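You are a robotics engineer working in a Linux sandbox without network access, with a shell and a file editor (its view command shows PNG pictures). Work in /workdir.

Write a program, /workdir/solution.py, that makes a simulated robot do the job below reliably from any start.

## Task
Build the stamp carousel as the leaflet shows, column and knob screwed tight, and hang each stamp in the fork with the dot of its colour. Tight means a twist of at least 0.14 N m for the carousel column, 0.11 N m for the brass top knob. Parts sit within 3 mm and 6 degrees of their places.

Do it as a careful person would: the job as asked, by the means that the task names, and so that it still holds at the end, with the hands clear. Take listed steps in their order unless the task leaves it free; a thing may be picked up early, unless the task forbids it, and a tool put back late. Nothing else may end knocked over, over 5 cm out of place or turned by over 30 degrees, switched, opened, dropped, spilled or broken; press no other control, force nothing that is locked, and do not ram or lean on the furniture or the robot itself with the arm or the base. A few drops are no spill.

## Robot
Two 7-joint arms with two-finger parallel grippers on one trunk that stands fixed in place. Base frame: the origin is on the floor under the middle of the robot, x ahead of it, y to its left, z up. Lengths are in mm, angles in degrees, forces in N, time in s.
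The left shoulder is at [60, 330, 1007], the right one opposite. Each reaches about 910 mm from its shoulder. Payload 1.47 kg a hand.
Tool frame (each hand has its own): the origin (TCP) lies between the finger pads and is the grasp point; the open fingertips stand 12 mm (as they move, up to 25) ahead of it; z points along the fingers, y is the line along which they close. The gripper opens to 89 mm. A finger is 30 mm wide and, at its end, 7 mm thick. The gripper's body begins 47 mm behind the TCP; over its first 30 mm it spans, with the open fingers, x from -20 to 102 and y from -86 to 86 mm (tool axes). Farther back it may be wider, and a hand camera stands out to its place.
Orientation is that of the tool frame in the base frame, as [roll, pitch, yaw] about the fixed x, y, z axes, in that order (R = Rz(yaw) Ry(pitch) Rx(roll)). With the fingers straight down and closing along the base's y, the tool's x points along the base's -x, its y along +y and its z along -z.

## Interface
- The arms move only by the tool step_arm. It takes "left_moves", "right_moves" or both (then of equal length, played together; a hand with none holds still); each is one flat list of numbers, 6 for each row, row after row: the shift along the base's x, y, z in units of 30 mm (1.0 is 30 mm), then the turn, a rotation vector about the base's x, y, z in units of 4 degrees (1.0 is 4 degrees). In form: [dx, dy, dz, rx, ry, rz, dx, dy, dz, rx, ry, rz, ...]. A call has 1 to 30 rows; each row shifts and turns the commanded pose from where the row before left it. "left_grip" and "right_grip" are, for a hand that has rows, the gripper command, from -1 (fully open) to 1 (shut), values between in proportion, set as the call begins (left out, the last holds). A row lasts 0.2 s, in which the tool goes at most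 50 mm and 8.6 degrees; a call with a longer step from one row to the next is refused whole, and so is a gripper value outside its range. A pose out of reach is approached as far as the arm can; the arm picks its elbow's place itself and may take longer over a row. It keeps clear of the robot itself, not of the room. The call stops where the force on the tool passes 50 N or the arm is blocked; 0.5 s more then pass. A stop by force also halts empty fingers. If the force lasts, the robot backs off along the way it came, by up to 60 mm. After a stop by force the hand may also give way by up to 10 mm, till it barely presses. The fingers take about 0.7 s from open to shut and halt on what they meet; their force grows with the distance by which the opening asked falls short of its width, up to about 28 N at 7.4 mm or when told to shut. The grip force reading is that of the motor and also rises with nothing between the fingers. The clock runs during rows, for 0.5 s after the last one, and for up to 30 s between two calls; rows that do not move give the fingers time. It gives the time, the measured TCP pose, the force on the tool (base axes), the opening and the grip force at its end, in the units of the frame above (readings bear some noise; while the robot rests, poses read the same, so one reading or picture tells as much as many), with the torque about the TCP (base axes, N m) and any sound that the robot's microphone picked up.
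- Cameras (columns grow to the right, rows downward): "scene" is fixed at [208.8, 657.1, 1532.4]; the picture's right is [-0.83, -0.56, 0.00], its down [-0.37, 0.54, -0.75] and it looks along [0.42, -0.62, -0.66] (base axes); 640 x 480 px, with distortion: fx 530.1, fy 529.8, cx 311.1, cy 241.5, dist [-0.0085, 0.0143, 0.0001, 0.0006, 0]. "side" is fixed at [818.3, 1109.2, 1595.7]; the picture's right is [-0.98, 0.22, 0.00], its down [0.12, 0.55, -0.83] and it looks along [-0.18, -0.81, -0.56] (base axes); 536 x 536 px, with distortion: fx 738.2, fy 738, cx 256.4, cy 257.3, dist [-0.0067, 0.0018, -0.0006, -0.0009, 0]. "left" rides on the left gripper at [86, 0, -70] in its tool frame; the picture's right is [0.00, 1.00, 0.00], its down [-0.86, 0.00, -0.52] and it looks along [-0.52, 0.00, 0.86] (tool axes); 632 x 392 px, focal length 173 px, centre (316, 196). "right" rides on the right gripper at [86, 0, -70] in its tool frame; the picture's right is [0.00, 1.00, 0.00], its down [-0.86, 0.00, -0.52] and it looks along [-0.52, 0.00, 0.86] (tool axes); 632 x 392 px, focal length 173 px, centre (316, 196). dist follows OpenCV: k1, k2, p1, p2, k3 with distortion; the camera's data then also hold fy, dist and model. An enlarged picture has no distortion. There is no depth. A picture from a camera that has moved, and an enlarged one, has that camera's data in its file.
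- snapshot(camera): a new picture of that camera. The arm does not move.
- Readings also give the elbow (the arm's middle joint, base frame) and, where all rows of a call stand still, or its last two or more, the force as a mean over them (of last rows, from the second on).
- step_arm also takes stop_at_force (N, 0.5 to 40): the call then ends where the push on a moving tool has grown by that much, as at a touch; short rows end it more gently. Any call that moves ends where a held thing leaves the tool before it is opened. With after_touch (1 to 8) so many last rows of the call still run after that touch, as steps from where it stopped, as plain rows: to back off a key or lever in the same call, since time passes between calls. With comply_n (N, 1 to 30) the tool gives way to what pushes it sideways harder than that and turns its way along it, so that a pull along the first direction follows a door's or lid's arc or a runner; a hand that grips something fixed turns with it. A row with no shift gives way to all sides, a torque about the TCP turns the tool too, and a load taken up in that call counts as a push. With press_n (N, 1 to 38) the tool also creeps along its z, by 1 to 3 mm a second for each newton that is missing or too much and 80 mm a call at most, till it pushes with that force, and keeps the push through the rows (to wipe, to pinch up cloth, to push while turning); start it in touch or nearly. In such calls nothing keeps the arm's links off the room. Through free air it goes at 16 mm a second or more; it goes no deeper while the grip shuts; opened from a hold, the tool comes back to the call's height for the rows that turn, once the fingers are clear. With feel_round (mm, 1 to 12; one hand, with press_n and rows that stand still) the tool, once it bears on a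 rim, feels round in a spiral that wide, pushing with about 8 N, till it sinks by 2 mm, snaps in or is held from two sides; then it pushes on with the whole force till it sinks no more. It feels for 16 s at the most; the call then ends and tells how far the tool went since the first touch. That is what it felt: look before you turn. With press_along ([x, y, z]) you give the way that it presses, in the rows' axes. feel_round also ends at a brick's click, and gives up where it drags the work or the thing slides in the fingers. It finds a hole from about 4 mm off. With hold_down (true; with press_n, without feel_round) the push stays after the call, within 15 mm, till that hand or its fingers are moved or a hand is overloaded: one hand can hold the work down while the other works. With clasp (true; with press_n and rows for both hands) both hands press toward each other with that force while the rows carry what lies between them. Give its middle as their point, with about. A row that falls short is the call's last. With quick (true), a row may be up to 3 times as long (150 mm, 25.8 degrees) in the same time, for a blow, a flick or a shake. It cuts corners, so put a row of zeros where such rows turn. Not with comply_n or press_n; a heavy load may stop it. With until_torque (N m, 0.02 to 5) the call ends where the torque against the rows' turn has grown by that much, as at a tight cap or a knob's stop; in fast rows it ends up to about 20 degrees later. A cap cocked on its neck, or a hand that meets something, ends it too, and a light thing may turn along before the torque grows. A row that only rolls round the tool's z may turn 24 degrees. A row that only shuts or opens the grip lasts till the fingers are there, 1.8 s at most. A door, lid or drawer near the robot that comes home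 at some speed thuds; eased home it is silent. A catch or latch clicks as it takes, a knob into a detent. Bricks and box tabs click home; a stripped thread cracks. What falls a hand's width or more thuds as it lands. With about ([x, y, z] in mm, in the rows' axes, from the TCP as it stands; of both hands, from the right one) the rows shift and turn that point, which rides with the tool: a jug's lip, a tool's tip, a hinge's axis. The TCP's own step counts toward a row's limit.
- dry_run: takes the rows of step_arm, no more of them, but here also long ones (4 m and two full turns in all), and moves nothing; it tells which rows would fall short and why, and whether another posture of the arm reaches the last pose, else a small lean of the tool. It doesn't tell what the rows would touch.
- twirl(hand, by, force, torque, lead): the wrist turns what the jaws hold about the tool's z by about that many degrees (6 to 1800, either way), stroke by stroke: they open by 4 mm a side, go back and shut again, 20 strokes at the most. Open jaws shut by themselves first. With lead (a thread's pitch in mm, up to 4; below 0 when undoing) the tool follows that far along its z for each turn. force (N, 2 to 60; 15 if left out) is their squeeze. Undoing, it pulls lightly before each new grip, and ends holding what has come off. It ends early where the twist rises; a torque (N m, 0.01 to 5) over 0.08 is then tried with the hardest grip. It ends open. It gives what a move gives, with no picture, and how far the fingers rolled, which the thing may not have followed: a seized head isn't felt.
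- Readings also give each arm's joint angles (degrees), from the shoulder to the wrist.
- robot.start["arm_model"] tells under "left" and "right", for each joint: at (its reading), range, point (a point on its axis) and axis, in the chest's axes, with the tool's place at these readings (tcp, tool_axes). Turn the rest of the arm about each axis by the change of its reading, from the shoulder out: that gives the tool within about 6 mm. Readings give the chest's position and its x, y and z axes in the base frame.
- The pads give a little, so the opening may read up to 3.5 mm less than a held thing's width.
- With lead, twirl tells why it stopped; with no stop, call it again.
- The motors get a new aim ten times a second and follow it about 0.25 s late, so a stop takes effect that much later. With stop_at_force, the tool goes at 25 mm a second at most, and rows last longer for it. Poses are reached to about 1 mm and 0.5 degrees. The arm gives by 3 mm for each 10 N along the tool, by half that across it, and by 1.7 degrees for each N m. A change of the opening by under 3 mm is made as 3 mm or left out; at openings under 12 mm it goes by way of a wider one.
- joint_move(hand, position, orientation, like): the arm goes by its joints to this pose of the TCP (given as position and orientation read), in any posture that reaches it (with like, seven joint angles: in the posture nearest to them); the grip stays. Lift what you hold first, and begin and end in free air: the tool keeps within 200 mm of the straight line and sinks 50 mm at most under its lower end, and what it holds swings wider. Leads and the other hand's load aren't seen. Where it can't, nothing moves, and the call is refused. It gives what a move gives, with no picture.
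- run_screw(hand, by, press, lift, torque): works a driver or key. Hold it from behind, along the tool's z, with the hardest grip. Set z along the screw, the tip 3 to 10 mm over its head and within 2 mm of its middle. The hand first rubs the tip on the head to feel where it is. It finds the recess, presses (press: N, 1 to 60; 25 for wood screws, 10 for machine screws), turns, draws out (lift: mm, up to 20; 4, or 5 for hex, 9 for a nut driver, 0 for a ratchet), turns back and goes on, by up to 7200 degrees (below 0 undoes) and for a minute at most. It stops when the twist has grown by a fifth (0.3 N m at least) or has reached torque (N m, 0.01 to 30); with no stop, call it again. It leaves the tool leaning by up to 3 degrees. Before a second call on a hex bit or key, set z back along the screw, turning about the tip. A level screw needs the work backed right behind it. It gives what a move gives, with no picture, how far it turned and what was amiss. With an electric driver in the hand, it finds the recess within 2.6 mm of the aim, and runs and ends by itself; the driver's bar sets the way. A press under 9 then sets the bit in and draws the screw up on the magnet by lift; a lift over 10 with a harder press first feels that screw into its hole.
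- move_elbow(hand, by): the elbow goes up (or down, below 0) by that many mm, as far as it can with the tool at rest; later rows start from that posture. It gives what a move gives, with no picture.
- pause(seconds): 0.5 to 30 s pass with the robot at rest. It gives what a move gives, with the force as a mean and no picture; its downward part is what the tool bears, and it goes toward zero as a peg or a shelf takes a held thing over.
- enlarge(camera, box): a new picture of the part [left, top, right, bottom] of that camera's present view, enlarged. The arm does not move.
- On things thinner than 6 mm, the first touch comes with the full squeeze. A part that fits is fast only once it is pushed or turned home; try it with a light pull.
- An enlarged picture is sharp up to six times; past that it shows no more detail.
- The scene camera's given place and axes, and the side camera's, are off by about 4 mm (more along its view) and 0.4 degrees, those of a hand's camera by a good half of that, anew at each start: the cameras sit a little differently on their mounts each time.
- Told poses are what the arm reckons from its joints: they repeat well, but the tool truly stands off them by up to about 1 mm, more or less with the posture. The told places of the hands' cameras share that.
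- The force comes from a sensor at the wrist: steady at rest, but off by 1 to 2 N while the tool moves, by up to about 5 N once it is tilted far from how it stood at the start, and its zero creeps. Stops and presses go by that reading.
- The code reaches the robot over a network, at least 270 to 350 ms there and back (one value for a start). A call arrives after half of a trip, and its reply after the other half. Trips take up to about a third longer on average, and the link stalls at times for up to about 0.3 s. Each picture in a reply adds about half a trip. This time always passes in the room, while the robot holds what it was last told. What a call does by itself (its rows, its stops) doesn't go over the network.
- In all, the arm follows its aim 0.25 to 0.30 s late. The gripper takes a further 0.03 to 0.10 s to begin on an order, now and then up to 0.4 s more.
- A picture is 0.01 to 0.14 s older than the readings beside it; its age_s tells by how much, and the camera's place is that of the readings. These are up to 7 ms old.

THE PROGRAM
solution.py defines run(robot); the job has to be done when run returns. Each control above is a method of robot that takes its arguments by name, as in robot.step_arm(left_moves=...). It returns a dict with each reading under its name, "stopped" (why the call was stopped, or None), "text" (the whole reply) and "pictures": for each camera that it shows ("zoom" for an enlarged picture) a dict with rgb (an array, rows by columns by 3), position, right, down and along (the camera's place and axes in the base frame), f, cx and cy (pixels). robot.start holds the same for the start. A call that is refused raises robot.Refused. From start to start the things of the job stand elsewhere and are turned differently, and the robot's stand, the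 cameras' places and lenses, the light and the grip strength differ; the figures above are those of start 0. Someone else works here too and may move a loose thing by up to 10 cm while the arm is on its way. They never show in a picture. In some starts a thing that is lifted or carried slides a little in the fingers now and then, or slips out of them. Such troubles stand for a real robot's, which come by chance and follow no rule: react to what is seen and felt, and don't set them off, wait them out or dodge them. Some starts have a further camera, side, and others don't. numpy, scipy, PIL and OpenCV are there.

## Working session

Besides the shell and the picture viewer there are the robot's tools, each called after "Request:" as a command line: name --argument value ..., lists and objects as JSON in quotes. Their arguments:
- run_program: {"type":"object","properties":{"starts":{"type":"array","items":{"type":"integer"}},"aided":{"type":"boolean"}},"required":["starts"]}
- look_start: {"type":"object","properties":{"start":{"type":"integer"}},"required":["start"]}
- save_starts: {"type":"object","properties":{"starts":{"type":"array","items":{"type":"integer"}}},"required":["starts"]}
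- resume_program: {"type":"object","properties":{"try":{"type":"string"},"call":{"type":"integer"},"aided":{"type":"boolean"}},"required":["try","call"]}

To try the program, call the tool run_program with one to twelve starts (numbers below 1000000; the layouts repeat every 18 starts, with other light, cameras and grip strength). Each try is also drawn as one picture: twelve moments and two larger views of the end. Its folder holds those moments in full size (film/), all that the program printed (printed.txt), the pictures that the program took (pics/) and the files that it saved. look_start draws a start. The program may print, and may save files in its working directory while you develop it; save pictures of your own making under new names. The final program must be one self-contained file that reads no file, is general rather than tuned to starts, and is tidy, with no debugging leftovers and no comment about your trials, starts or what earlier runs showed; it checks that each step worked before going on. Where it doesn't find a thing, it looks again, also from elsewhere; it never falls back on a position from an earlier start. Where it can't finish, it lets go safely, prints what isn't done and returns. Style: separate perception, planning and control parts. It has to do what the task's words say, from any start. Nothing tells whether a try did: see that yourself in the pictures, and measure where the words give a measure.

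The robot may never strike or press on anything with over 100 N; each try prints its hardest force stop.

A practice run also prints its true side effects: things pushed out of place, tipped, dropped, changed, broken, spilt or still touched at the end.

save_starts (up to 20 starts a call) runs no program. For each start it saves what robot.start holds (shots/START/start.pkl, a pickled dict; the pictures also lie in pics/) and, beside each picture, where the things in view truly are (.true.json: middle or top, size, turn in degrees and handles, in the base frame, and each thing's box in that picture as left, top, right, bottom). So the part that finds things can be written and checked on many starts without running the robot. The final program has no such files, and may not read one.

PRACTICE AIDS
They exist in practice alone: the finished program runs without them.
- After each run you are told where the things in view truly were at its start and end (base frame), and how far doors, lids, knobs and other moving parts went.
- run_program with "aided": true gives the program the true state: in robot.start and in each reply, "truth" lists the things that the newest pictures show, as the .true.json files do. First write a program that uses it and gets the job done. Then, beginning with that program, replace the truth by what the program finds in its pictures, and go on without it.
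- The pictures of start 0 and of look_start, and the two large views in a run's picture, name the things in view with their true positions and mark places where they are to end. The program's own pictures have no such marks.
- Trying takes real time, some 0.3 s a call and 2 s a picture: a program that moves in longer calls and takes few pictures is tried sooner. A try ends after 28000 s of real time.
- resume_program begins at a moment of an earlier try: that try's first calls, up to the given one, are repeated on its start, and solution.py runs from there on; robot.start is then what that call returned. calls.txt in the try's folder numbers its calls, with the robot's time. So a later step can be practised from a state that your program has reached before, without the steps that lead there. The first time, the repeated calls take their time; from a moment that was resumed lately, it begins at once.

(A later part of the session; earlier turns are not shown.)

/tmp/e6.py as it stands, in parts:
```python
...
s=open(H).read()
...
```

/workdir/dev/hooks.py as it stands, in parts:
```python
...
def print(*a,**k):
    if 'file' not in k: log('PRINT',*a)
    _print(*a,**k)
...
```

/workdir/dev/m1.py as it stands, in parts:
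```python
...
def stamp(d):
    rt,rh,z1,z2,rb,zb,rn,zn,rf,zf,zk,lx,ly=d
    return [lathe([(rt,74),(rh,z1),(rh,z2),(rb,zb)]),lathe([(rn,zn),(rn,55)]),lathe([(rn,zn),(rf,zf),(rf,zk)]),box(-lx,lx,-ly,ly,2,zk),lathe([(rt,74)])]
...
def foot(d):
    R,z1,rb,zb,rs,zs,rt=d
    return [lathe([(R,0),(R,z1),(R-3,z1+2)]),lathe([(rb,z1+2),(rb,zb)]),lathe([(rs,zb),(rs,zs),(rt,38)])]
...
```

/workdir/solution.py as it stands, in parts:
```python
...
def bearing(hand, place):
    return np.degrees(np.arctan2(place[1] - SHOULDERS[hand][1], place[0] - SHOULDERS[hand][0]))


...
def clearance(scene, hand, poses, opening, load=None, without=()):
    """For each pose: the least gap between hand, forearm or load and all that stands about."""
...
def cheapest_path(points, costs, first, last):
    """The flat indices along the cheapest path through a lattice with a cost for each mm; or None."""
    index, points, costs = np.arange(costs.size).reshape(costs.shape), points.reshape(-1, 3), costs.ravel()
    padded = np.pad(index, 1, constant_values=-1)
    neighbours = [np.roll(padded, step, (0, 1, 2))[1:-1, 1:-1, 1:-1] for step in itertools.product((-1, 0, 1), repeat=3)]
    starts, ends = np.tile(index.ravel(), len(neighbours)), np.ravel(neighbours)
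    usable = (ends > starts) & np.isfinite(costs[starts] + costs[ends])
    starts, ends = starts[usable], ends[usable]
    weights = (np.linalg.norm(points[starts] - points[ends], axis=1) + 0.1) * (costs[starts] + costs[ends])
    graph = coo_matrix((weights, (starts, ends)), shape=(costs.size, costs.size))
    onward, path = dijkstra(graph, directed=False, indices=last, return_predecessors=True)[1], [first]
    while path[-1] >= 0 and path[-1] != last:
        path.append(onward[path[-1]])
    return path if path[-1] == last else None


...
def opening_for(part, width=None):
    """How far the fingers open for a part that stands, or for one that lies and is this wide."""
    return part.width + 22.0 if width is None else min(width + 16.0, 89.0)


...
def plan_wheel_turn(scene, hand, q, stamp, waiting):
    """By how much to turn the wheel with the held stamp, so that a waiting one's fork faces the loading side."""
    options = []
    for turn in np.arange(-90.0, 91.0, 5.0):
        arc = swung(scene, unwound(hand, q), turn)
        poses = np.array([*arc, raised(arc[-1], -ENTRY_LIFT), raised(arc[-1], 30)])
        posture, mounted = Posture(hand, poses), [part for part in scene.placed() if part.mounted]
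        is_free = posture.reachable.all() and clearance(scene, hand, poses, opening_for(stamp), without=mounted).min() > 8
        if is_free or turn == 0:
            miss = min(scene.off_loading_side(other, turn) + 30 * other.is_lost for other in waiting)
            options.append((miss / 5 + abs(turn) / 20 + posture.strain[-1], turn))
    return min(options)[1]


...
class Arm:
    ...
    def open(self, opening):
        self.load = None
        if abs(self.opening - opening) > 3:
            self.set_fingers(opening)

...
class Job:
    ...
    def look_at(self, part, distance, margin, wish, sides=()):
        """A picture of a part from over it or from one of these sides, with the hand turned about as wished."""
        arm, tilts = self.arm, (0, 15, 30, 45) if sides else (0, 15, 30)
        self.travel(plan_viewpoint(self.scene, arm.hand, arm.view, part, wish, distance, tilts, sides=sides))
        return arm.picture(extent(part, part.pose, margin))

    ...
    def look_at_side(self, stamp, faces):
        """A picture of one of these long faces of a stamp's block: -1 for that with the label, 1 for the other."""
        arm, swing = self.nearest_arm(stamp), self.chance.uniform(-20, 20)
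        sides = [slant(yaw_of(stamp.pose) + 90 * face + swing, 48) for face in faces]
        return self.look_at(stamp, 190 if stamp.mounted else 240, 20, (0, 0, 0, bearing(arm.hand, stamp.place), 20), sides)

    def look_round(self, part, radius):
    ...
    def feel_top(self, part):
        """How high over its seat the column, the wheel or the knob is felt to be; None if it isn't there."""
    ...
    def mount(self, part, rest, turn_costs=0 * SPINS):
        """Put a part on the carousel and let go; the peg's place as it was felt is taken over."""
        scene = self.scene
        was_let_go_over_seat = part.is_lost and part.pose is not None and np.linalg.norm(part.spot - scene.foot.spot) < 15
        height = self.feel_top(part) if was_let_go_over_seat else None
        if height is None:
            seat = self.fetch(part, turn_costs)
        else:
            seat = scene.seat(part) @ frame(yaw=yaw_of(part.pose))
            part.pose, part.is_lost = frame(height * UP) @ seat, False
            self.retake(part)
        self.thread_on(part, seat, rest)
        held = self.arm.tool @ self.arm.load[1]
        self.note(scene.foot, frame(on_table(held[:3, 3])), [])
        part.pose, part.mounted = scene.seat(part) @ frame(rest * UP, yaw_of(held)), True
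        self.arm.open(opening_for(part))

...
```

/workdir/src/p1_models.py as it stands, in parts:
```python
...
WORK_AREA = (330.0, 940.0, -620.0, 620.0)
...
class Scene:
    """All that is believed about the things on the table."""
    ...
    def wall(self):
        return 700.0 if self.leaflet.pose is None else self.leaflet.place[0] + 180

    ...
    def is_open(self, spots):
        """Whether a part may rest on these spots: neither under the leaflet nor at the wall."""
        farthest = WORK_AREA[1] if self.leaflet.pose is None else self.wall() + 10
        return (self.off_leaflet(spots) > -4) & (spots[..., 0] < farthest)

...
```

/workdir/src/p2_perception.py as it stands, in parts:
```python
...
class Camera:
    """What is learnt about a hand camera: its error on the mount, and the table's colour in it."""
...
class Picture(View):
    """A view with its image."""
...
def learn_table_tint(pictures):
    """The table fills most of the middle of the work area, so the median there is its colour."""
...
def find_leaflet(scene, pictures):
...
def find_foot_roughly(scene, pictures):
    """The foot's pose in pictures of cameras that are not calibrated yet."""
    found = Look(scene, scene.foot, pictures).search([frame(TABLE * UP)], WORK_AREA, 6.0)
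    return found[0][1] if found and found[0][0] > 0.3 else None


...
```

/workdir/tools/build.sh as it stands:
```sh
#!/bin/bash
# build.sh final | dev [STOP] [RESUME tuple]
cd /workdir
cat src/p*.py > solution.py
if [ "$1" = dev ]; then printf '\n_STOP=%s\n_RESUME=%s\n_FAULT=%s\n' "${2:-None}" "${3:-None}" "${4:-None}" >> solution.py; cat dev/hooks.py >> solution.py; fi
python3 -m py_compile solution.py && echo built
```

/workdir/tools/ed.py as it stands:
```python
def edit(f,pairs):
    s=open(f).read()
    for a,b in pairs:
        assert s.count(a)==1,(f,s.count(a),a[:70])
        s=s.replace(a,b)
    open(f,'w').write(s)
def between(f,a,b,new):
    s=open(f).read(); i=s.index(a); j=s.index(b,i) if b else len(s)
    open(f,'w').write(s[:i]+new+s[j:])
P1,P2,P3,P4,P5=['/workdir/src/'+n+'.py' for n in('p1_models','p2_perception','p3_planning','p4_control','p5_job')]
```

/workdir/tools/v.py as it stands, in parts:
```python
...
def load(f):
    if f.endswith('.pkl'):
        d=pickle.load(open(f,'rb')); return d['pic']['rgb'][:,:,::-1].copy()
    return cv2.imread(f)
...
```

```bash
cd /workdir; cat > /tmp/e2.py <<'E'
exec(open('tools/ed.py').read())
edit(P3,[('''    neighbours = [np.roll(padded, step, (0, 1, 2))[1:-1, 1:-1, 1:-1] for step in itertools.product((-1, 0, 1), repeat=3)]
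''','''    steps = itertools.product((-1, 0, 1), repeat=3)
    neighbours = [np.roll(padded, step, (0, 1, 2))[1:-1, 1:-1, 1:-1] for step in steps]
'''),
('''        is_free = posture.reachable.all() and clearance(scene, hand, poses, opening_for(stamp), without=mounted).min() > 8
        if is_free or turn == 0:
''','''        gap = clearance(scene, hand, poses, opening_for(stamp), without=mounted).min()
        if posture.reachable.all() and gap > 8 or turn == 0:
''')])
edit(P5,[('''        return self.look_at(stamp, 190 if stamp.mounted else 240, 20, (0, 0, 0, bearing(arm.hand, stamp.place), 20), sides)
''','''        wish = (0, 0, 0, bearing(arm.hand, stamp.place), 20)
        return self.look_at(stamp, 190 if stamp.mounted else 240, 20, wish, sides)
'''),
('''        was_let_go_over_seat = part.is_lost and part.pose is not None and np.linalg.norm(part.spot - scene.foot.spot) < 15
        height = self.feel_top(part) if was_let_go_over_seat else None
''','''        is_lost_at_seat = part.is_lost and part.pose is not None and np.linalg.norm(part.spot - scene.foot.spot) < 15
        height = self.feel_top(part) if is_lost_at_seat else None
''')])
E
python3 /tmp/e2.py; awk 'length>120{print FILENAME":"FNR": "length}' src/*.py; tools/build.sh final; wc solution.py; cp -r src src_v7; grep -n "#" solution.py | grep -v "====" | cut -c1-170 | head -70
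```

```text
built
  2375  14451 120943 solution.py
19:# Models: frames, solids, the parts and the hand
24:SIDE_ROOM = 660.0                                          # furniture may stand farther out than this
28:COLUMN_SEAT, WHEEL_SEAT, KNOB_SEAT = 24.0, 130.0, 152.0    # heights over the foot's underside
30:PLATE = 3.0                                                # thickness of the wheel
31:DOT_RING, FORK_RING = 32.0, 56.6                           # radii on the wheel
32:STAMP_HANG = 54.0                                          # height of a stamp's head underside
33:STAMP_BLOCK = 19.8, 10.3, 17.0                             # half length, half depth and top of its block
35:FINGERTIP = 25.5                                           # ahead of the TCP, fingers near shut
168:        self.yaws = yaws            # the turns about its axis at which it looks different
169:        self.marks = solids         # what is measured for an exact pose
170:        self.landmarks = self.corners[::7]      # what a good view of it shows
171:        self.faces = []             # flat tops whose rims show within the outline
172:        self.cores = [solids[0].middle, grip_height * UP]       # points at which its paint shows
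173:        self.bulk = solids          # what the hand keeps clear of
174:        self.slices = solids        # what hides other things
175:        self.falls = []             # the ways it can lie on the table
176:        self.balance = grip_height  # where along its axis it is best taken when it lies
177:        self.other_holds = []       # (place on its axis, turn of the hand from across to lengthwise)
178:        self.least_clarity = 0.5    # at which it counts as seen
181:        self.is_lost = False        # the pose is only where to look first
182:        self.label = 0.0            # stamps: evidence that the label is on the -y face of the pose
328:        self.forks = {}         # colour: direction of its fork in the wheel's frame
329:        self.dot_misfits = np.zeros((6, len(COLOURS)))      # of each dot with each colour, summed
330:        self.table_rim = None   # the lines round an area that is known to be table
331:        self.loading_side = None    # the direction in which a fork best faces while it gets its stamp
405:# Perception: the parts' outlines are matched with the hand cameras' pictures
408:# Log(red / green), log(blue / green) and log brightness, each as a difference from the table's.
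465:        reach = np.inf          # things that stand farther off than this are behind the subject
808:    # How far off the foot is shows in its size, but only once its rim is followed all round.
951:# Planning: reach, clearance, routes, viewpoints, grasps and resting spots
955:AMPLE = 30.0                    # clearances are counted up to this
958:ENTRY_RING, ENTRY_LIFT = 100.0, 10.0    # where a stamp begins its way into the fork
959:FORK_TURN = 60.0                        # the most by which a stamp is turned while it is in its fork
960:CARRY_HEIGHTS = (23, 42, 64, 90, 120, 150, 180, 215)    # of a part's underside over the table
961:# What a part can catch on, from the top down: the height over its seat, and how near it must be to pass.
1327:        self.width = width      # between the fingers, of a part that lies
1552:# Control: one arm's moves, grips and pictures
1556:SIDE_STIFFNESS = 6.7            # N for each mm that the arm gives across the tool
1563:        self.load = None        # (part, its frame in the tool's) while something is held
1564:        self.grip_width = 0.0   # the opening with which it is held
1565:        self.aim = self.tool    # the commanded pose, from which the rows count
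1616:        # Single readings scatter more than the arm strays, so they correct the aim only in part.
1727:# The job
1736:# For calibrating: the hand's turn and tilt, the distance, and where in the picture the foot shall lie.
1739:FORK_SPARE, FORK_PLAY = 3.0, 1.2   # how far from its seat the fork's end is felt for, and how far the end is from it
1740:# The thread's lead, how high over its seat the part stands when put on, and the twist that counts as tight.
1759:        self.shaken = set()     # the stamps not seen from the side since the wheel was last turned
1761:        self.failures = 0       # in the step at hand; plans are varied the more, the more there were
1763:    # ---- getting about ----
1797:    # ---- finding and measuring ----
2000:    # ---- taking and putting ----
2127:    # ---- the leaflet's steps ----
2145:        # A touch well off the middle tells how high the peg's top really is.
2303:    # ---- the whole ----
```

Request:
run_program --starts '[90,91,92,93,94,95,96,97,98,99,100,101]'

```text
start 90: the program ran to its end; ended at 1222 s after 424 calls; force stops 0; side effects: none; picture: runs/022_start90/film.png
truly, at the start (base frame, mm): iron carousel foot middle [675.0, 92.0, 819.0], turned 159.0 degrees; carousel wheel middle [571.0, 346.0, 811.0], turned -111.0 degrees; red office stamp middle [589.0, -125.0, 837.0], turned -68.0 degrees; yellow office stamp middle [521.0, 45.0, 837.0], turned 61.0 degrees; green office stamp middle [586.0, -257.0, 837.0], turned 92.0 degrees; blue office stamp middle [708.0, -124.0, 837.0], turned -100.0 degrees; purple office stamp middle [733.0, -284.0, 837.0], turned 148.0 degrees; black office stamp middle [790.0, -194.0, 837.0], turned -102.0 degrees; carousel column middle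 [729.0, 321.0, 869.0], turned 5.0 degrees; brass top knob middle [761.0, 393.0, 813.0], turned 35.0 degrees
truly, at the end (base frame, mm): iron carousel foot middle [674.0, 92.0, 819.0], turned 158.0 degrees; carousel wheel middle [674.0, 92.0, 940.0], turned -70.0 degrees; red office stamp middle [622.0, 74.0, 916.0], turned -70.0 degrees; yellow office stamp middle [665.0, 37.0, 916.0], turned -11.0 degrees; green office stamp middle [717.0, 57.0, 916.0], turned 54.0 degrees; blue office stamp middle [727.0, 111.0, 916.0], turned 110.0 degrees; purple office stamp middle [683.0, 149.0, 916.0], turned 172.0 degrees; black office stamp middle [631.0, 128.0, 916.0], turned -129.0 degrees; carousel column middle [674.0, 92.0, 894.0], turned -7.0 degrees; brass top knob middle [674.0, 92.0, 966.0], turned 24.0 degrees
truly, parts that move: top tissue drawer slides from 0 (shut) to 336 (open) mm: 0 at the start, 0 to 0 on the way, 0 at the end; third tissue drawer slides from 0 (shut) to 336 (open) mm: 0 at the start, 0 to 0 on the way, 0 at the end; top card drawer slides from 0 (shut) to 336 (open) mm: 0 at the start, 0 to 0 on the way, 0 at the end; third card drawer slides from 0 (shut) to 336 (open) mm: 0 at the start, 0 to 0 on the way, 0 at the end
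The carousel is built.

start 91: the program ran to its end; ended at 1184 s after 433 calls; force stops 0; side effects: none; picture: runs/022_start91/film.png
truly, at the start (base frame, mm): iron carousel foot middle [564.0, 144.0, 819.0], turned 4.0 degrees; carousel wheel middle [544.0, 399.0, 811.0], turned 3.0 degrees; red office stamp middle [717.0, -266.0, 837.0], turned -61.0 degrees; yellow office stamp middle [586.0, -14.0, 837.0], turned -32.0 degrees; green office stamp middle [654.0, -170.0, 837.0], turned 91.0 degrees; blue office stamp middle [509.0, -265.0, 837.0], turned -53.0 degrees; purple office stamp middle [565.0, -79.0, 837.0], turned -97.0 degrees; black office stamp middle [475.0, -63.0, 837.0], turned -99.0 degrees; carousel column middle [700.0, 287.0, 869.0], turned -37.0 degrees; brass top knob middle [465.0, 159.0, 813.0], turned -12.0 degrees
truly, at the end (base frame, mm): iron carousel foot middle [564.0, 144.0, 819.0], turned 4.0 degrees; carousel wheel middle [564.0, 144.0, 940.0], turned 2.0 degrees; red office stamp middle [567.0, 89.0, 916.0], turned 5.0 degrees; yellow office stamp middle [615.0, 118.0, 916.0], turned 65.0 degrees; green office stamp middle [613.0, 175.0, 916.0], turned 123.0 degrees; blue office stamp middle [562.0, 202.0, 916.0], turned -176.0 degrees; purple office stamp middle [516.0, 170.0, 916.0], turned -118.0 degrees; black office stamp middle [517.0, 116.0, 916.0], turned -59.0 degrees; carousel column middle [564.0, 144.0, 894.0], turned -51.0 degrees; brass top knob middle [564.0, 144.0, 966.0], turned -41.0 degrees
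truly, parts that move: top tissue drawer slides from 0 (shut) to 336 (open) mm: 0 at the start, 0 to 0 on the way, 0 at the end; top card drawer slides from 0 (shut) to 336 (open) mm: 0 at the start, 0 to 0 on the way, 0 at the end; third tissue drawer slides from 0 (shut) to 336 (open) mm: 0 at the start, 0 to 0 on the way, 0 at the end; third card drawer slides from 0 (shut) to 336 (open) mm: 0 at the start, 0 to 0 on the way, 0 at the end
Trouble: the red stamp slipped out of the fingers
The carousel is built.

start 92: the program ran to its end; ended at 258 s after 130 calls; force stops 0; side effects: none; picture: runs/022_start92/film.png
truly, at the start (base frame, mm): iron carousel foot middle [675.0, -134.0, 819.0], turned 20.0 degrees; carousel wheel middle [645.0, 46.0, 811.0], turned -97.0 degrees; red office stamp middle [700.0, -414.0, 837.0], turned 88.0 degrees; yellow office stamp middle [656.0, -276.0, 837.0], turned 103.0 degrees; green office stamp middle [728.0, -305.0, 837.0], turned 15.0 degrees; blue office stamp middle [556.0, -230.0, 837.0], turned 102.0 degrees; purple office stamp middle [609.0, -394.0, 837.0], turned -97.0 degrees; black office stamp middle [762.0, -408.0, 837.0], turned 86.0 degrees; carousel column middle [765.0, 55.0, 869.0], turned -32.0 degrees; brass top knob middle [695.0, 166.0, 813.0], turned -161.0 degrees
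truly, at the end (base frame, mm): iron carousel foot middle [675.0, -134.0, 819.0], turned 20.0 degrees; carousel wheel middle [645.0, 46.0, 811.0], turned -97.0 degrees; red office stamp middle [700.0, -414.0, 837.0], turned 88.0 degrees; yellow office stamp middle [656.0, -276.0, 837.0], turned 103.0 degrees; green office stamp middle [728.0, -305.0, 837.0], turned 15.0 degrees; blue office stamp middle [556.0, -230.0, 837.0], turned 102.0 degrees; purple office stamp middle [609.0, -394.0, 837.0], turned -97.0 degrees; black office stamp middle [762.0, -408.0, 837.0], turned 86.0 degrees; carousel column middle [765.0, 55.0, 869.0], turned -32.0 degrees; brass top knob middle [695.0, 166.0, 813.0], turned -161.0 degrees
Trouble: the leaflet or the foot was not found
Trouble: the leaflet or the foot was not found
Trouble: the leaflet or the foot was not found
Trouble: the leaflet or the foot was not found
Trouble: the leaflet or the foot was not found
Trouble: the leaflet or the foot was not found
Trouble: the leaflet or the foot was not found
Not done: find the foot, find the parts, screw the column on, put the wheel on, screw the knob on, hang the red stamp, hang the yellow stamp, hang the green stamp, hang the blue stamp, hang the purple stamp, hang the black stamp

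start 93: the program ran to its end; ended at 1109 s after 389 calls; force stops 0; side effects: none; picture: runs/022_start93/film.png
truly, at the start (base frame, mm): iron carousel foot middle [635.0, 9.0, 819.0], turned -103.0 degrees; carousel wheel middle [521.0, 196.0, 811.0], turned -94.0 degrees; red office stamp middle [501.0, -100.0, 837.0], turned 30.0 degrees; yellow office stamp middle [552.0, -230.0, 837.0], turned -14.0 degrees; green office stamp middle [647.0, -271.0, 837.0], turned -20.0 degrees; blue office stamp middle [740.0, -239.0, 837.0], turned 115.0 degrees; purple office stamp middle [469.0, 45.0, 837.0], turned 125.0 degrees; black office stamp middle [639.0, -119.0, 837.0], turned -118.0 degrees; carousel column middle [675.0, 300.0, 869.0], turned 31.0 degrees; brass top knob middle [579.0, 311.0, 813.0], turned -70.0 degrees
truly, at the end (base frame, mm): iron carousel foot middle [635.0, 9.0, 819.0], turned -104.0 degrees; carousel wheel middle [635.0, 10.0, 940.0], turned -73.0 degrees; red office stamp middle [581.0, -7.0, 916.0], turned -73.0 degrees; yellow office stamp middle [623.0, -44.0, 916.0], turned -14.0 degrees; green office stamp middle [676.0, -28.0, 916.0], turned 50.0 degrees; blue office stamp middle [690.0, 27.0, 916.0], turned 108.0 degrees; purple office stamp middle [647.0, 65.0, 916.0], turned 167.0 degrees; black office stamp middle [594.0, 47.0, 916.0], turned -132.0 degrees; carousel column middle [635.0, 9.0, 894.0], turned 2.0 degrees; brass top knob middle [635.0, 9.0, 965.0], turned -98.0 degrees
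truly, parts that move: top tissue drawer slides from 0 (shut) to 336 (open) mm: 0 at the start, 0 to 0 on the way, 0 at the end; third tissue drawer slides from 0 (shut) to 336 (open) mm: 0 at the start, 0 to 0 on the way, 0 at the end; top card drawer slides from 0 (shut) to 336 (open) mm: 0 at the start, 0 to 0 on the way, 0 at the end; third card drawer slides from 0 (shut) to 336 (open) mm: 0 at the start, 0 to 0 on the way, 0 at the end
The carousel is built.

start 94: the program ran to its end; ended at 1185 s after 409 calls; force stops 0; side effects: none; picture: runs/022_start94/film.png
truly, at the start (base frame, mm): iron carousel foot middle [518.0, 159.0, 819.0], turned 121.0 degrees; carousel wheel middle [470.0, 353.0, 811.0], turned -1.0 degrees; red office stamp middle [568.0, -129.0, 837.0], turned 140.0 degrees; yellow office stamp middle [626.0, -33.0, 837.0], turned -90.0 degrees; green office stamp middle [436.0, -83.0, 837.0], turned -120.0 degrees; blue office stamp middle [725.0, -192.0, 837.0], turned -54.0 degrees; purple office stamp middle [421.0, -213.0, 837.0], turned 175.0 degrees; black office stamp middle [393.0, 113.0, 837.0], turned 106.0 degrees; carousel column middle [729.0, 373.0, 869.0], turned -27.0 degrees; brass top knob middle [624.0, 286.0, 813.0], turned -22.0 degrees; top tissue drawer middle [548.0, 25.0, 666.0], slid to 0.0 (shut 0.0, open 336.0); stamp carousel leaflet middle [774.0, 120.0, 933.0], turned -90.0 degrees
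truly, at the end (base frame, mm): iron carousel foot middle [518.0, 159.0, 819.0], turned 121.0 degrees; carousel wheel middle [518.0, 160.0, 940.0], turned -79.0 degrees; red office stamp middle [463.0, 150.0, 916.0], turned -82.0 degrees; yellow office stamp middle [500.0, 108.0, 916.0], turned -20.0 degrees; green office stamp middle [554.0, 118.0, 916.0], turned 41.0 degrees; blue office stamp middle [573.0, 170.0, 916.0], turned 101.0 degrees; purple office stamp middle [538.0, 213.0, 916.0], turned 160.0 degrees; black office stamp middle [481.0, 204.0, 916.0], turned -139.0 degrees; carousel column middle [518.0, 159.0, 894.0], turned -147.0 degrees; brass top knob middle [518.0, 159.0, 965.0], turned 23.0 degrees
truly, parts that move: top tissue drawer slides from 0 (shut) to 336 (open) mm: 0 at the start, 0 to 0 on the way, 0 at the end; top card drawer slides from 0 (shut) to 336 (open) mm: 0 at the start, 0 to 0 on the way, 0 at the end; third card drawer slides from 0 (shut) to 336 (open) mm: 0 at the start, 0 to 0 on the way, 0 at the end; third tissue drawer slides from 0 (shut) to 336 (open) mm: 0 at the start, 0 to 0 on the way, 0 at the end
Trouble: the purple stamp does not hang right
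The carousel is built.

start 95: the program ran to its end; ended at 1226 s after 449 calls; force stops 0; side effects: none; picture: runs/022_start95/film.png
truly, at the start (base frame, mm): iron carousel foot middle [621.0, -10.0, 819.0], turned -95.0 degrees; carousel wheel middle [578.0, 172.0, 811.0], turned 89.0 degrees; red office stamp middle [561.0, -188.0, 837.0], turned 28.0 degrees; yellow office stamp middle [652.0, -177.0, 837.0], turned -145.0 degrees; green office stamp middle [632.0, -342.0, 837.0], turned -3.0 degrees; blue office stamp middle [468.0, 69.0, 837.0], turned 102.0 degrees; purple office stamp middle [523.0, -245.0, 837.0], turned 137.0 degrees; black office stamp middle [539.0, -313.0, 837.0], turned 58.0 degrees; carousel column middle [683.0, 173.0, 869.0], turned -14.0 degrees; brass top knob middle [801.0, 284.0, 813.0], turned 83.0 degrees
truly, at the end (base frame, mm): iron carousel foot middle [621.0, -10.0, 819.0], turned -95.0 degrees; carousel wheel middle [621.0, -10.0, 940.0], turned -11.0 degrees; red office stamp middle [611.0, -64.0, 916.0], turned -11.0 degrees; yellow office stamp middle [663.0, -46.0, 916.0], turned 50.0 degrees; green office stamp middle [674.0, 8.0, 916.0], turned 109.0 degrees; blue office stamp middle [633.0, 46.0, 916.0], turned 168.0 degrees; purple office stamp middle [578.0, 28.0, 916.0], turned -133.0 degrees; black office stamp middle [569.0, -27.0, 916.0], turned -73.0 degrees; carousel column middle [621.0, -10.0, 894.0], turned 1.0 degrees; brass top knob middle [621.0, -10.0, 966.0], turned -95.0 degrees
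truly, parts that move: top tissue drawer slides from 0 (shut) to 336 (open) mm: 0 at the start, 0 to 0 on the way, 0 at the end; third tissue drawer slides from 0 (shut) to 336 (open) mm: 0 at the start, 0 to 0 on the way, 0 at the end; top card drawer slides from 0 (shut) to 336 (open) mm: 0 at the start, 0 to 0 on the way, 0 at the end; third card drawer slides from 0 (shut) to 336 (open) mm: 0 at the start, 0 to 0 on the way, 0 at the end
Trouble: the grip on the knob failed
Trouble: the black stamp does not hang right
The carousel is built.

start 96: the program ran to its end; ended at 1383 s after 494 calls; force stops 0; side effects: none; picture: runs/022_start96/film.png
truly, at the start (base frame, mm): iron carousel foot middle [625.0, 26.0, 819.0], turned -94.0 degrees; carousel wheel middle [604.0, 302.0, 811.0], turned 163.0 degrees; red office stamp middle [605.0, -168.0, 837.0], turned -104.0 degrees; yellow office stamp middle [584.0, 162.0, 837.0], turned -176.0 degrees; green office stamp middle [704.0, -167.0, 837.0], turned -118.0 degrees; blue office stamp middle [673.0, -262.0, 837.0], turned -172.0 degrees; purple office stamp middle [604.0, -242.0, 837.0], turned 117.0 degrees; black office stamp middle [528.0, -91.0, 837.0], turned -120.0 degrees; carousel column middle [734.0, 259.0, 869.0], turned 4.0 degrees; brass top knob middle [629.0, -96.0, 813.0], turned -117.0 degrees
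truly, at the end (base frame, mm): iron carousel foot middle [625.0, 26.0, 819.0], turned -94.0 degrees; carousel wheel middle [625.0, 26.0, 940.0], turned -179.0 degrees; red office stamp middle [623.0, 83.0, 916.0], turned -177.0 degrees; yellow office stamp middle [576.0, 53.0, 916.0], turned -119.0 degrees; green office stamp middle [577.0, -2.0, 916.0], turned -58.0 degrees; blue office stamp middle [626.0, -30.0, 916.0], turned 2.0 degrees; purple office stamp middle [674.0, -1.0, 916.0], turned 61.0 degrees; black office stamp middle [674.0, 56.0, 916.0], turned 124.0 degrees; carousel column middle [625.0, 26.0, 894.0], turned -20.0 degrees; brass top knob middle [625.0, 26.0, 966.0], turned -130.0 degrees
truly, parts that move: top tissue drawer slides from 0 (shut) to 336 (open) mm: 0 at the start, 0 to 0 on the way, 0 at the end; top card drawer slides from 0 (shut) to 336 (open) mm: 0 at the start, 0 to 0 on the way, 0 at the end; third tissue drawer slides from 0 (shut) to 336 (open) mm: 0 at the start, 0 to 0 on the way, 0 at the end; third card drawer slides from 0 (shut) to 336 (open) mm: 0 at the start, 0 to 0 on the way, 0 at the end
Trouble: the knob slipped out of the fingers
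Trouble: the blue stamp slipped out of the fingers
The carousel is built.

start 97: the program ran to its end; ended at 1198 s after 427 calls; force stops 0; side effects: none; picture: runs/022_start97/film.png
truly, at the start (base frame, mm): iron carousel foot middle [504.0, 158.0, 819.0], turned 178.0 degrees; carousel wheel middle [482.0, 366.0, 811.0], turned 135.0 degrees; red office stamp middle [609.0, -173.0, 837.0], turned -96.0 degrees; yellow office stamp middle [431.0, -73.0, 837.0], turned -159.0 degrees; green office stamp middle [496.0, -193.0, 837.0], turned -129.0 degrees; blue office stamp middle [503.0, 25.0, 837.0], turned 75.0 degrees; purple office stamp middle [549.0, -119.0, 837.0], turned 152.0 degrees; black office stamp middle [679.0, -76.0, 837.0], turned -155.0 degrees; carousel column middle [639.0, 351.0, 869.0], turned -4.0 degrees; brass top knob middle [627.0, -1.0, 813.0], turned 131.0 degrees
truly, at the end (base frame, mm): iron carousel foot middle [504.0, 158.0, 819.0], turned 178.0 degrees; carousel wheel middle [504.0, 158.0, 940.0], turned 52.0 degrees; red office stamp middle [549.0, 124.0, 916.0], turned 53.0 degrees; yellow office stamp middle [557.0, 180.0, 916.0], turned 112.0 degrees; green office stamp middle [513.0, 215.0, 916.0], turned 171.0 degrees; blue office stamp middle [460.0, 194.0, 916.0], turned -130.0 degrees; purple office stamp middle [453.0, 138.0, 916.0], turned -70.0 degrees; black office stamp middle [496.0, 103.0, 916.0], turned -9.0 degrees; carousel column middle [504.0, 158.0, 894.0], turned 25.0 degrees; brass top knob middle [504.0, 158.0, 966.0], turned -152.0 degrees
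truly, parts that move: top tissue drawer slides from 0 (shut) to 336 (open) mm: 0 at the start, 0 to 0 on the way, 0 at the end; top card drawer slides from 0 (shut) to 336 (open) mm: 0 at the start, 0 to 0 on the way, 0 at the end; third tissue drawer slides from 0 (shut) to 336 (open) mm: 0 at the start, 0 to 0 on the way, 0 at the end; third card drawer slides from 0 (shut) to 336 (open) mm: 0 at the start, 0 to 0 on the way, 0 at the end
Trouble: the red stamp does not hang right
The carousel is built.

start 98: the program ran to its end; ended at 1240 s after 432 calls; force stops 0; side effects: none; picture: runs/022_start98/film.png
truly, at the start (base frame, mm): iron carousel foot middle [524.0, 93.0, 819.0], turned -77.0 degrees; carousel wheel middle [569.0, 287.0, 811.0], turned 85.0 degrees; red office stamp middle [486.0, -77.0, 837.0], turned 170.0 degrees; yellow office stamp middle [702.0, -259.0, 837.0], turned -145.0 degrees; green office stamp middle [577.0, -253.0, 837.0], turned 170.0 degrees; blue office stamp middle [543.0, -33.0, 837.0], turned 73.0 degrees; purple office stamp middle [673.0, -90.0, 837.0], turned -166.0 degrees; black office stamp middle [564.0, -180.0, 837.0], turned -38.0 degrees; carousel column middle [693.0, 168.0, 869.0], turned 24.0 degrees; brass top knob middle [714.0, 275.0, 813.0], turned -41.0 degrees
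truly, at the end (base frame, mm): iron carousel foot middle [524.0, 93.0, 819.0], turned -77.0 degrees; carousel wheel middle [524.0, 92.0, 940.0], turned 156.0 degrees; red office stamp middle [547.0, 142.0, 916.0], turned 155.0 degrees; yellow office stamp middle [489.0, 138.0, 916.0], turned -143.0 degrees; green office stamp middle [468.0, 86.0, 916.0], turned -86.0 degrees; blue office stamp middle [500.0, 42.0, 916.0], turned -26.0 degrees; purple office stamp middle [557.0, 48.0, 916.0], turned 35.0 degrees; black office stamp middle [578.0, 99.0, 916.0], turned 99.0 degrees; carousel column middle [524.0, 93.0, 894.0], turned 54.0 degrees; brass top knob middle [524.0, 93.0, 966.0], turned 23.0 degrees
truly, parts that move: top tissue drawer slides from 0 (shut) to 336 (open) mm: 0 at the start, 0 to 0 on the way, 0 at the end; top card drawer slides from 0 (shut) to 336 (open) mm: 0 at the start, 0 to 0 on the way, 0 at the end; third tissue drawer slides from 0 (shut) to 336 (open) mm: 0 at the start, 0 to 0 on the way, 0 at the end; third card drawer slides from 0 (shut) to 336 (open) mm: 0 at the start, 0 to 0 on the way, 0 at the end
The carousel is built.

start 99: the program ran to its end; ended at 1430 s after 505 calls; force stops 0; side effects: none; picture: runs/022_start99/film.png
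truly, at the start (base frame, mm): iron carousel foot middle [523.0, -110.0, 819.0], turned -173.0 degrees; carousel wheel middle [547.0, 148.0, 811.0], turned 121.0 degrees; red office stamp middle [571.0, -336.0, 837.0], turned 77.0 degrees; yellow office stamp middle [684.0, -329.0, 837.0], turned -120.0 degrees; green office stamp middle [624.0, -272.0, 837.0], turned -4.0 degrees; blue office stamp middle [639.0, -73.0, 837.0], turned 178.0 degrees; purple office stamp middle [494.0, -257.0, 837.0], turned 130.0 degrees; black office stamp middle [520.0, -393.0, 837.0], turned -169.0 degrees; carousel column middle [686.0, 193.0, 869.0], turned 11.0 degrees; brass top knob middle [740.0, 229.0, 813.0], turned 106.0 degrees; top card drawer middle [598.0, 415.0, 666.0], slid to 0.0 (shut 0.0, open 336.0)
truly, at the end (base frame, mm): iron carousel foot middle [523.0, -110.0, 819.0], turned -173.0 degrees; carousel wheel middle [523.0, -110.0, 940.0], turned 31.0 degrees; red office stamp middle [551.0, -159.0, 916.0], turned 33.0 degrees; yellow office stamp middle [578.0, -109.0, 916.0], turned 91.0 degrees; green office stamp middle [549.0, -61.0, 916.0], turned 151.0 degrees; blue office stamp middle [494.0, -62.0, 916.0], turned -149.0 degrees; purple office stamp middle [468.0, -112.0, 916.0], turned -90.0 degrees; black office stamp middle [496.0, -159.0, 916.0], turned -29.0 degrees; carousel column middle [523.0, -110.0, 894.0], turned -50.0 degrees; brass top knob middle [523.0, -110.0, 966.0], turned 8.0 degrees
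truly, parts that move: top card drawer slides from 0 (shut) to 336 (open) mm: 0 at the start, 0 to 0 on the way, 0 at the end; top tissue drawer slides from 0 (shut) to 336 (open) mm: 0 at the start, 0 to 0 on the way, 0 at the end; third tissue drawer slides from 0 (shut) to 336 (open) mm: 0 at the start, 0 to 0 on the way, 0 at the end; third card drawer slides from 0 (shut) to 336 (open) mm: 0 at the start, 0 to 0 on the way, 0 at the end
Trouble: the red stamp slipped out of the fingers
Trouble: there is no free way for the right hand
Trouble: there is no free way for the right hand
Trouble: the blue stamp slipped out of the fingers
The carousel is built.

start 100: the program ran to its end; ended at 1127 s after 396 calls; force stops 0; side effects: none; picture: runs/022_start100/film.png
truly, at the start (base frame, mm): iron carousel foot middle [525.0, -22.0, 819.0], turned -9.0 degrees; carousel wheel middle [561.0, 170.0, 811.0], turned -84.0 degrees; red office stamp middle [496.0, -234.0, 837.0], turned -22.0 degrees; yellow office stamp middle [749.0, -276.0, 837.0], turned -66.0 degrees; green office stamp middle [578.0, -224.0, 837.0], turned 81.0 degrees; blue office stamp middle [626.0, -161.0, 837.0], turned 117.0 degrees; purple office stamp middle [544.0, -160.0, 837.0], turned 2.0 degrees; black office stamp middle [485.0, -347.0, 837.0], turned -173.0 degrees; carousel column middle [683.0, 208.0, 869.0], turned -4.0 degrees; brass top knob middle [431.0, 150.0, 813.0], turned 175.0 degrees
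truly, at the end (base frame, mm): iron carousel foot middle [525.0, -21.0, 819.0], turned -9.0 degrees; carousel wheel middle [524.0, -21.0, 940.0], turned -153.0 degrees; red office stamp middle [499.0, 31.0, 916.0], turned -153.0 degrees; yellow office stamp middle [468.0, -17.0, 916.0], turned -92.0 degrees; green office stamp middle [493.0, -67.0, 916.0], turned -35.0 degrees; blue office stamp middle [550.0, -71.0, 916.0], turned 28.0 degrees; purple office stamp middle [581.0, -24.0, 916.0], turned 90.0 degrees; black office stamp middle [554.0, 26.0, 916.0], turned 148.0 degrees; carousel column middle [525.0, -21.0, 894.0], turned -55.0 degrees; brass top knob middle [525.0, -21.0, 966.0], turned 176.0 degrees
truly, parts that move: top tissue drawer slides from 0 (shut) to 336 (open) mm: 0 at the start, 0 to 0 on the way, 0 at the end; top card drawer slides from 0 (shut) to 336 (open) mm: 0 at the start, 0 to 0 on the way, 0 at the end; third tissue drawer slides from 0 (shut) to 336 (open) mm: 0 at the start, 0 to 0 on the way, 0 at the end; third card drawer slides from 0 (shut) to 336 (open) mm: 0 at the start, 0 to 0 on the way, 0 at the end
Trouble: the yellow stamp does not hang right
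The carousel is built.

start 101: the program ran to its end; ended at 1151 s after 422 calls; force stops 0; side effects: none; picture: runs/022_start101/film.png
truly, at the start (base frame, mm): iron carousel foot middle [587.0, 6.0, 819.0], turned -1.0 degrees; carousel wheel middle [548.0, 190.0, 811.0], turned 8.0 degrees; red office stamp middle [603.0, -205.0, 837.0], turned -86.0 degrees; yellow office stamp middle [595.0, -365.0, 837.0], turned 53.0 degrees; green office stamp middle [527.0, -220.0, 837.0], turned 71.0 degrees; blue office stamp middle [480.0, -86.0, 837.0], turned -90.0 degrees; purple office stamp middle [604.0, -97.0, 837.0], turned 47.0 degrees; black office stamp middle [654.0, -347.0, 837.0], turned -3.0 degrees; carousel column middle [805.0, 199.0, 869.0], turned 3.0 degrees; brass top knob middle [680.0, 105.0, 813.0], turned -24.0 degrees
truly, at the end (base frame, mm): iron carousel foot middle [587.0, 6.0, 819.0], turned -1.0 degrees; carousel wheel middle [587.0, 6.0, 940.0], turned 67.0 degrees; red office stamp middle [640.0, -15.0, 916.0], turned 70.0 degrees; yellow office stamp middle [632.0, 42.0, 916.0], turned 126.0 degrees; green office stamp middle [579.0, 62.0, 916.0], turned -173.0 degrees; blue office stamp middle [535.0, 28.0, 916.0], turned -114.0 degrees; purple office stamp middle [542.0, -27.0, 916.0], turned -54.0 degrees; black office stamp middle [595.0, -48.0, 916.0], turned 10.0 degrees; carousel column middle [587.0, 6.0, 894.0], turned 72.0 degrees; brass top knob middle [587.0, 6.0, 966.0], turned -57.0 degrees
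truly, parts that move: top tissue drawer slides from 0 (shut) to 336 (open) mm: 0 at the start, 0 to 0 on the way, 0 at the end; top card drawer slides from 0 (shut) to 336 (open) mm: 0 at the start, 0 to 0 on the way, 0 at the end; third tissue drawer slides from 0 (shut) to 336 (open) mm: 0 at the start, 0 to 0 on the way, 0 at the end; third card drawer slides from 0 (shut) to 336 (open) mm: 0 at the start, 0 to 0 on the way, 0 at the end
Trouble: the purple stamp slipped out of the fingers
The carousel is built.
```

```bash
cd /workdir; ls runs/022_start92 runs/022_start92/pics | head -30; head -c 1500 runs/022_start92/calls.txt; cat runs/022_start92/pics/$(ls runs/022_start92/pics | grep json | head -1)
```

```text
runs/022_start92:
calls.txt
film
film.png
pics
printed.txt
solution.py

runs/022_start92/pics:
000_left.json
000_left.png
000_right.json
000_right.png
000_scene.json
000_scene.png
000_side.json
000_side.png
011_zoom.json
011_zoom.png
015_zoom.json
015_zoom.png
022_zoom.json
022_zoom.png
025_zoom.json
025_zoom.png
033_zoom.json
033_zoom.png
035_zoom.json
035_zoom.png
039_zoom.json
1 2.1 s step_arm
2 8.9 s step_arm
3 10.3 s step_arm
4 11.8 s joint_move
5 13.5 s step_arm
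6 14.6 s move_elbow
7 21.5 s step_arm
8 21.8 s enlarge
9 23.7 s move_elbow
10 26.9 s step_arm
11 27.2 s enlarge
12 28.6 s move_elbow
13 31.4 s step_arm
14 33.2 s joint_move
15 34.4 s move_elbow
16 37.2 s step_arm
17 37.5 s enlarge
18 41.0 s step_arm
19 41.3 s enlarge
20 43.4 s step_arm
21 44.6 s move_elbow
22 48.6 s step_arm
23 50.2 s step_arm
24 53.7 s step_arm
25 54.0 s enlarge
26 56.9 s step_arm
27 57.2 s enlarge
28 59.1 s move_elbow
29 62.5 s step_arm
30 62.8 s enlarge
31 64.9 s move_elbow
32 67.8 s step_arm
33 70.6 s step_arm
34 70.9 s enlarge
35 72.4 s move_elbow
36 75.8 s step_arm
37 76.1 s enlarge
38 78.0 s move_elbow
39 80.8 s step_arm
40 81.1 s enlarge
41 83.7 s step_arm
42 87.1 s step_arm
43 88.8 s step_arm
44 93.0 s step_arm
45 93.3 s enlarge
46 95.0 s move_elbow
47 98.3 s step_arm
48 98.5 s enlarge
49 101.5 s step_arm
50 102.8 s move_elbow
51 105.7 s step_arm
52 106.0 s enlarge
53 107.5 s move_elbow
54 110.7 s step_arm
55 111.0 s enlarge
56 113.4 s step_arm
57 114.6 s move_elbow
58 118.7 s step_arm
59 120.3 s step_arm
60 123.7 s step_arm
61 124.0 s enlarge
62 127.0 s step_arm
63 127.2 s enlarge
64 128.6 s move_elbow
65 132.1 s step_arm
66 132.4 s enlarge
67 134.3 s move_elbow
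68 137.2 s step_arm
69 140.0 s step_arm
70 140.3 s enlarge
71 141.9 s move_elbow
72 145.3 s step_arm
73 145.6 s enlarge
74 147.6 s move_elbow
75 150.4 s step_arm
76 150.7 s enlarge
77 153.4 s step_arm
7{"position": [376.3, 26.6, 1147.6], "right": [-0.0002, 1.0, -0.0004], "down": [0.8553, 0.0004, 0.5181], "along": [0.5181, -0.0002, -0.8553], "f": 173.3, "cx": 316.0, "cy": 196.0, "age_s": 0.126}
```

View /workdir/runs/022_start92/film.png

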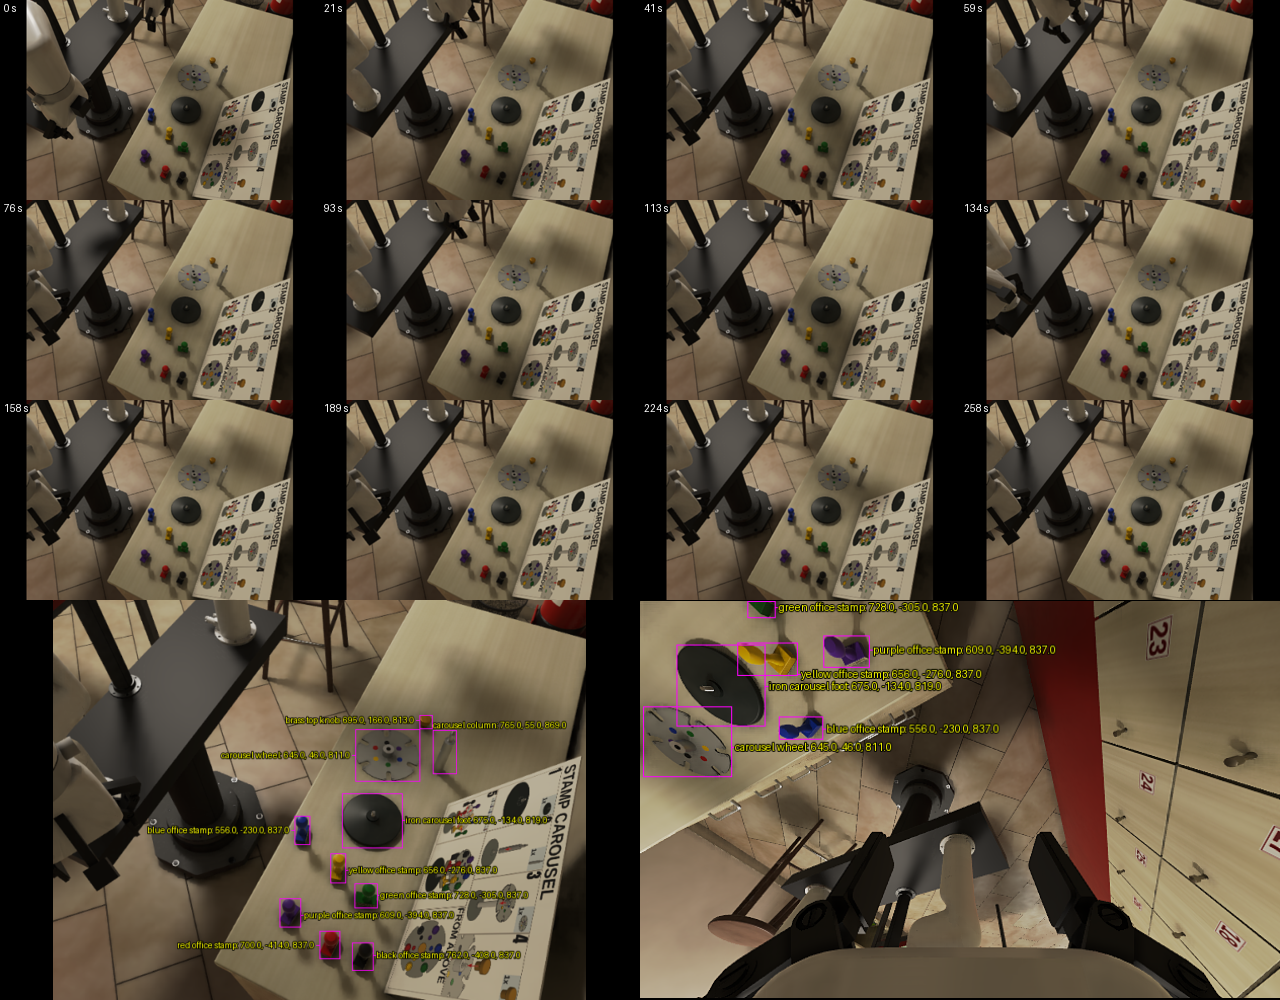

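```bash
cd /workdir; cat > dev/fin.py <<'E'
exec(open('/workdir/dev/rp.py').read())
import json
def fpic(run,name,cam,opening=89):
    d=json.load(open('runs/%s/pics/%s.json'%(run,name))); d['rgb']=cv2.imread('runs/%s/pics/%s.png'%(run,name))[:,:,::-1].copy()
    p=Picture(cam,d,opening); p.rgb=d['rgb']; return p
E
cat > /tmp/t.py <<'E'
exec(open('/workdir/dev/fin.py').read())
run='022_start92'; a,b=Camera(),Camera()
P=[fpic(run,'011_zoom',a),fpic(run,'015_zoom',a),fpic(run,'022_zoom',b),fpic(run,'025_zoom',b)]
learn_table_tint(P[:2]); learn_table_tint(P[2:])
S=Scene(); L=find_leaflet(S,P); print('leaflet',None if L is None else L[:3,3]); S.leaflet.pose=L
F=find_foot_roughly(S,P); print('foot',None if F is None else F[:3,3])
E
python3 /tmp/t.py
cat > /tmp/e3.py <<'E'
exec(open('tools/ed.py').read())
edit(P1,[('''        farthest = WORK_AREA[1] if self.leaflet.pose is None else self.wall() + 10
''','''        farthest = np.inf if self.leaflet.pose is None else self.wall() + 10
''')])
E
python3 /tmp/e3.py; python3 /tmp/t.py
```

```text
leaflet None
foot [ 678. -134.  800.]
leaflet [ 817.65 -234.98  804.  ]
foot [ 678. -134.  800.]
```

```bash
cd /workdir; cat > tools/chk.py <<'E'
# usage: chk.py < lines "start fx fy | wx wy wyaw | (x y yaw)*6 | cx cy | kx ky"
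import sys,numpy as np
for l in sys.stdin:
    v=np.array(l.replace('|',' ').split(),float)
    if not len(v): continue
    n,f,w,wy,st=v[0],v[1:3],v[3:5],v[5],v[6:24].reshape(6,3)
    e=[];y=[]
    for k,(x,yy,a) in enumerate(st):
        d=np.radians(wy-90+60*k); e.append(np.hypot(*(np.array([x,yy])-w-56.6*np.array([np.cos(d),np.sin(d)])))); y.append((a-wy-60*k+180)%360-180)
    print(int(n),'wheel off %.1f'%np.hypot(*(w-f)),'pos',np.round(e,1),'yaw',np.array(y,int),'OK' if max(e)<3 and max(np.abs(y))<6 else 'BAD')
E
python3 tools/chk.py <<'E'
90 674 92 674 92 -70 622 74 -70 665 37 -11 717 57 54 727 111 110 683 149 172 631 128 -129
91 564 144 564 144 2 567 89 5 615 118 65 613 175 123 562 202 -176 516 170 -118 517 116 -59
93 635 9 635 10 -73 581 -7 -73 623 -44 -14 676 -28 50 690 27 108 647 65 167 594 47 -132
94 518 159 518 160 -79 463 150 -82 500 108 -20 554 118 41 573 170 101 538 213 160 481 204 -139
95 621 -10 621 -10 -11 611 -64 -11 663 -46 50 674 8 109 633 46 168 578 28 -133 569 -27 -73
96 625 26 625 26 -179 623 83 -177 576 53 -119 577 -2 -58 626 -30 2 674 -1 61 674 56 124
97 504 158 504 158 52 549 124 53 557 180 112 513 215 171 460 194 -130 453 138 -70 496 103 -9
98 524 93 524 92 156 547 142 155 489 138 -143 468 86 -86 500 42 -26 557 48 35 578 99 99
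99 523 -110 523 -110 31 551 -159 33 578 -109 91 549 -61 151 494 -62 -149 468 -112 -90 496 -159 -29
100 525 -21 524 -21 -153 499 31 -153 468 -17 -92 493 -67 -35 550 -71 28 581 -24 90 554 26 148
101 587 6 587 6 67 640 -15 70 632 42 126 579 62 -173 535 28 -114 542 -27 -54 595 -48 10
E
```

```text
90 wheel off 0.0 pos [1.8 1.1 1.4 0.4 1.5 0.5] yaw [ 0 -1  4  0  2  1] OK
91 wheel off 0.0 pos [1.9 1.2 1.4 1.4 2.1 2.2] yaw [ 3  3  1  2  0 -1] OK
93 wheel off 1.0 pos [0.5 1.4 0.7 1.  0.7 1.6] yaw [ 0 -1  3  1  0  1] OK
94 wheel off 1.0 pos [1.  1.6 1.3 1.  1.7 1.3] yaw [-3 -1  0  0 -1  0] OK
95 wheel off 0.0 pos [1.8 1.3 0.7 1.3 0.9 2.1] yaw [ 0  1  0 -1 -2 -2] OK
96 wheel off 0.0 pos [1.1 0.7 1.3 0.6 0.7 1. ] yaw [2 0 1 1 0 3] OK
97 wheel off 0.0 pos [0.9 1.  1.5 1.3 1.9 1.1] yaw [ 1  0 -1 -2 -2 -1] OK
98 wheel off 1.0 pos [1.7 1.7 0.3 2.  1.8 2.5] yaw [-1  1 -2 -2 -1  3] OK
99 wheel off 0.0 pos [1.2 1.6 1.5 0.5 1.9 0.7] yaw [ 2  0  0  0 -1  0] OK
100 wheel off 1.0 pos [1.7 1.2 1.5 0.5 0.5 1. ] yaw [ 0  1 -2  1  3  1] OK
101 wheel off 0.0 pos [1.4 1.9 1.1 0.2 1.1 2.4] yaw [ 3 -1  0 -1 -1  3] OK
```

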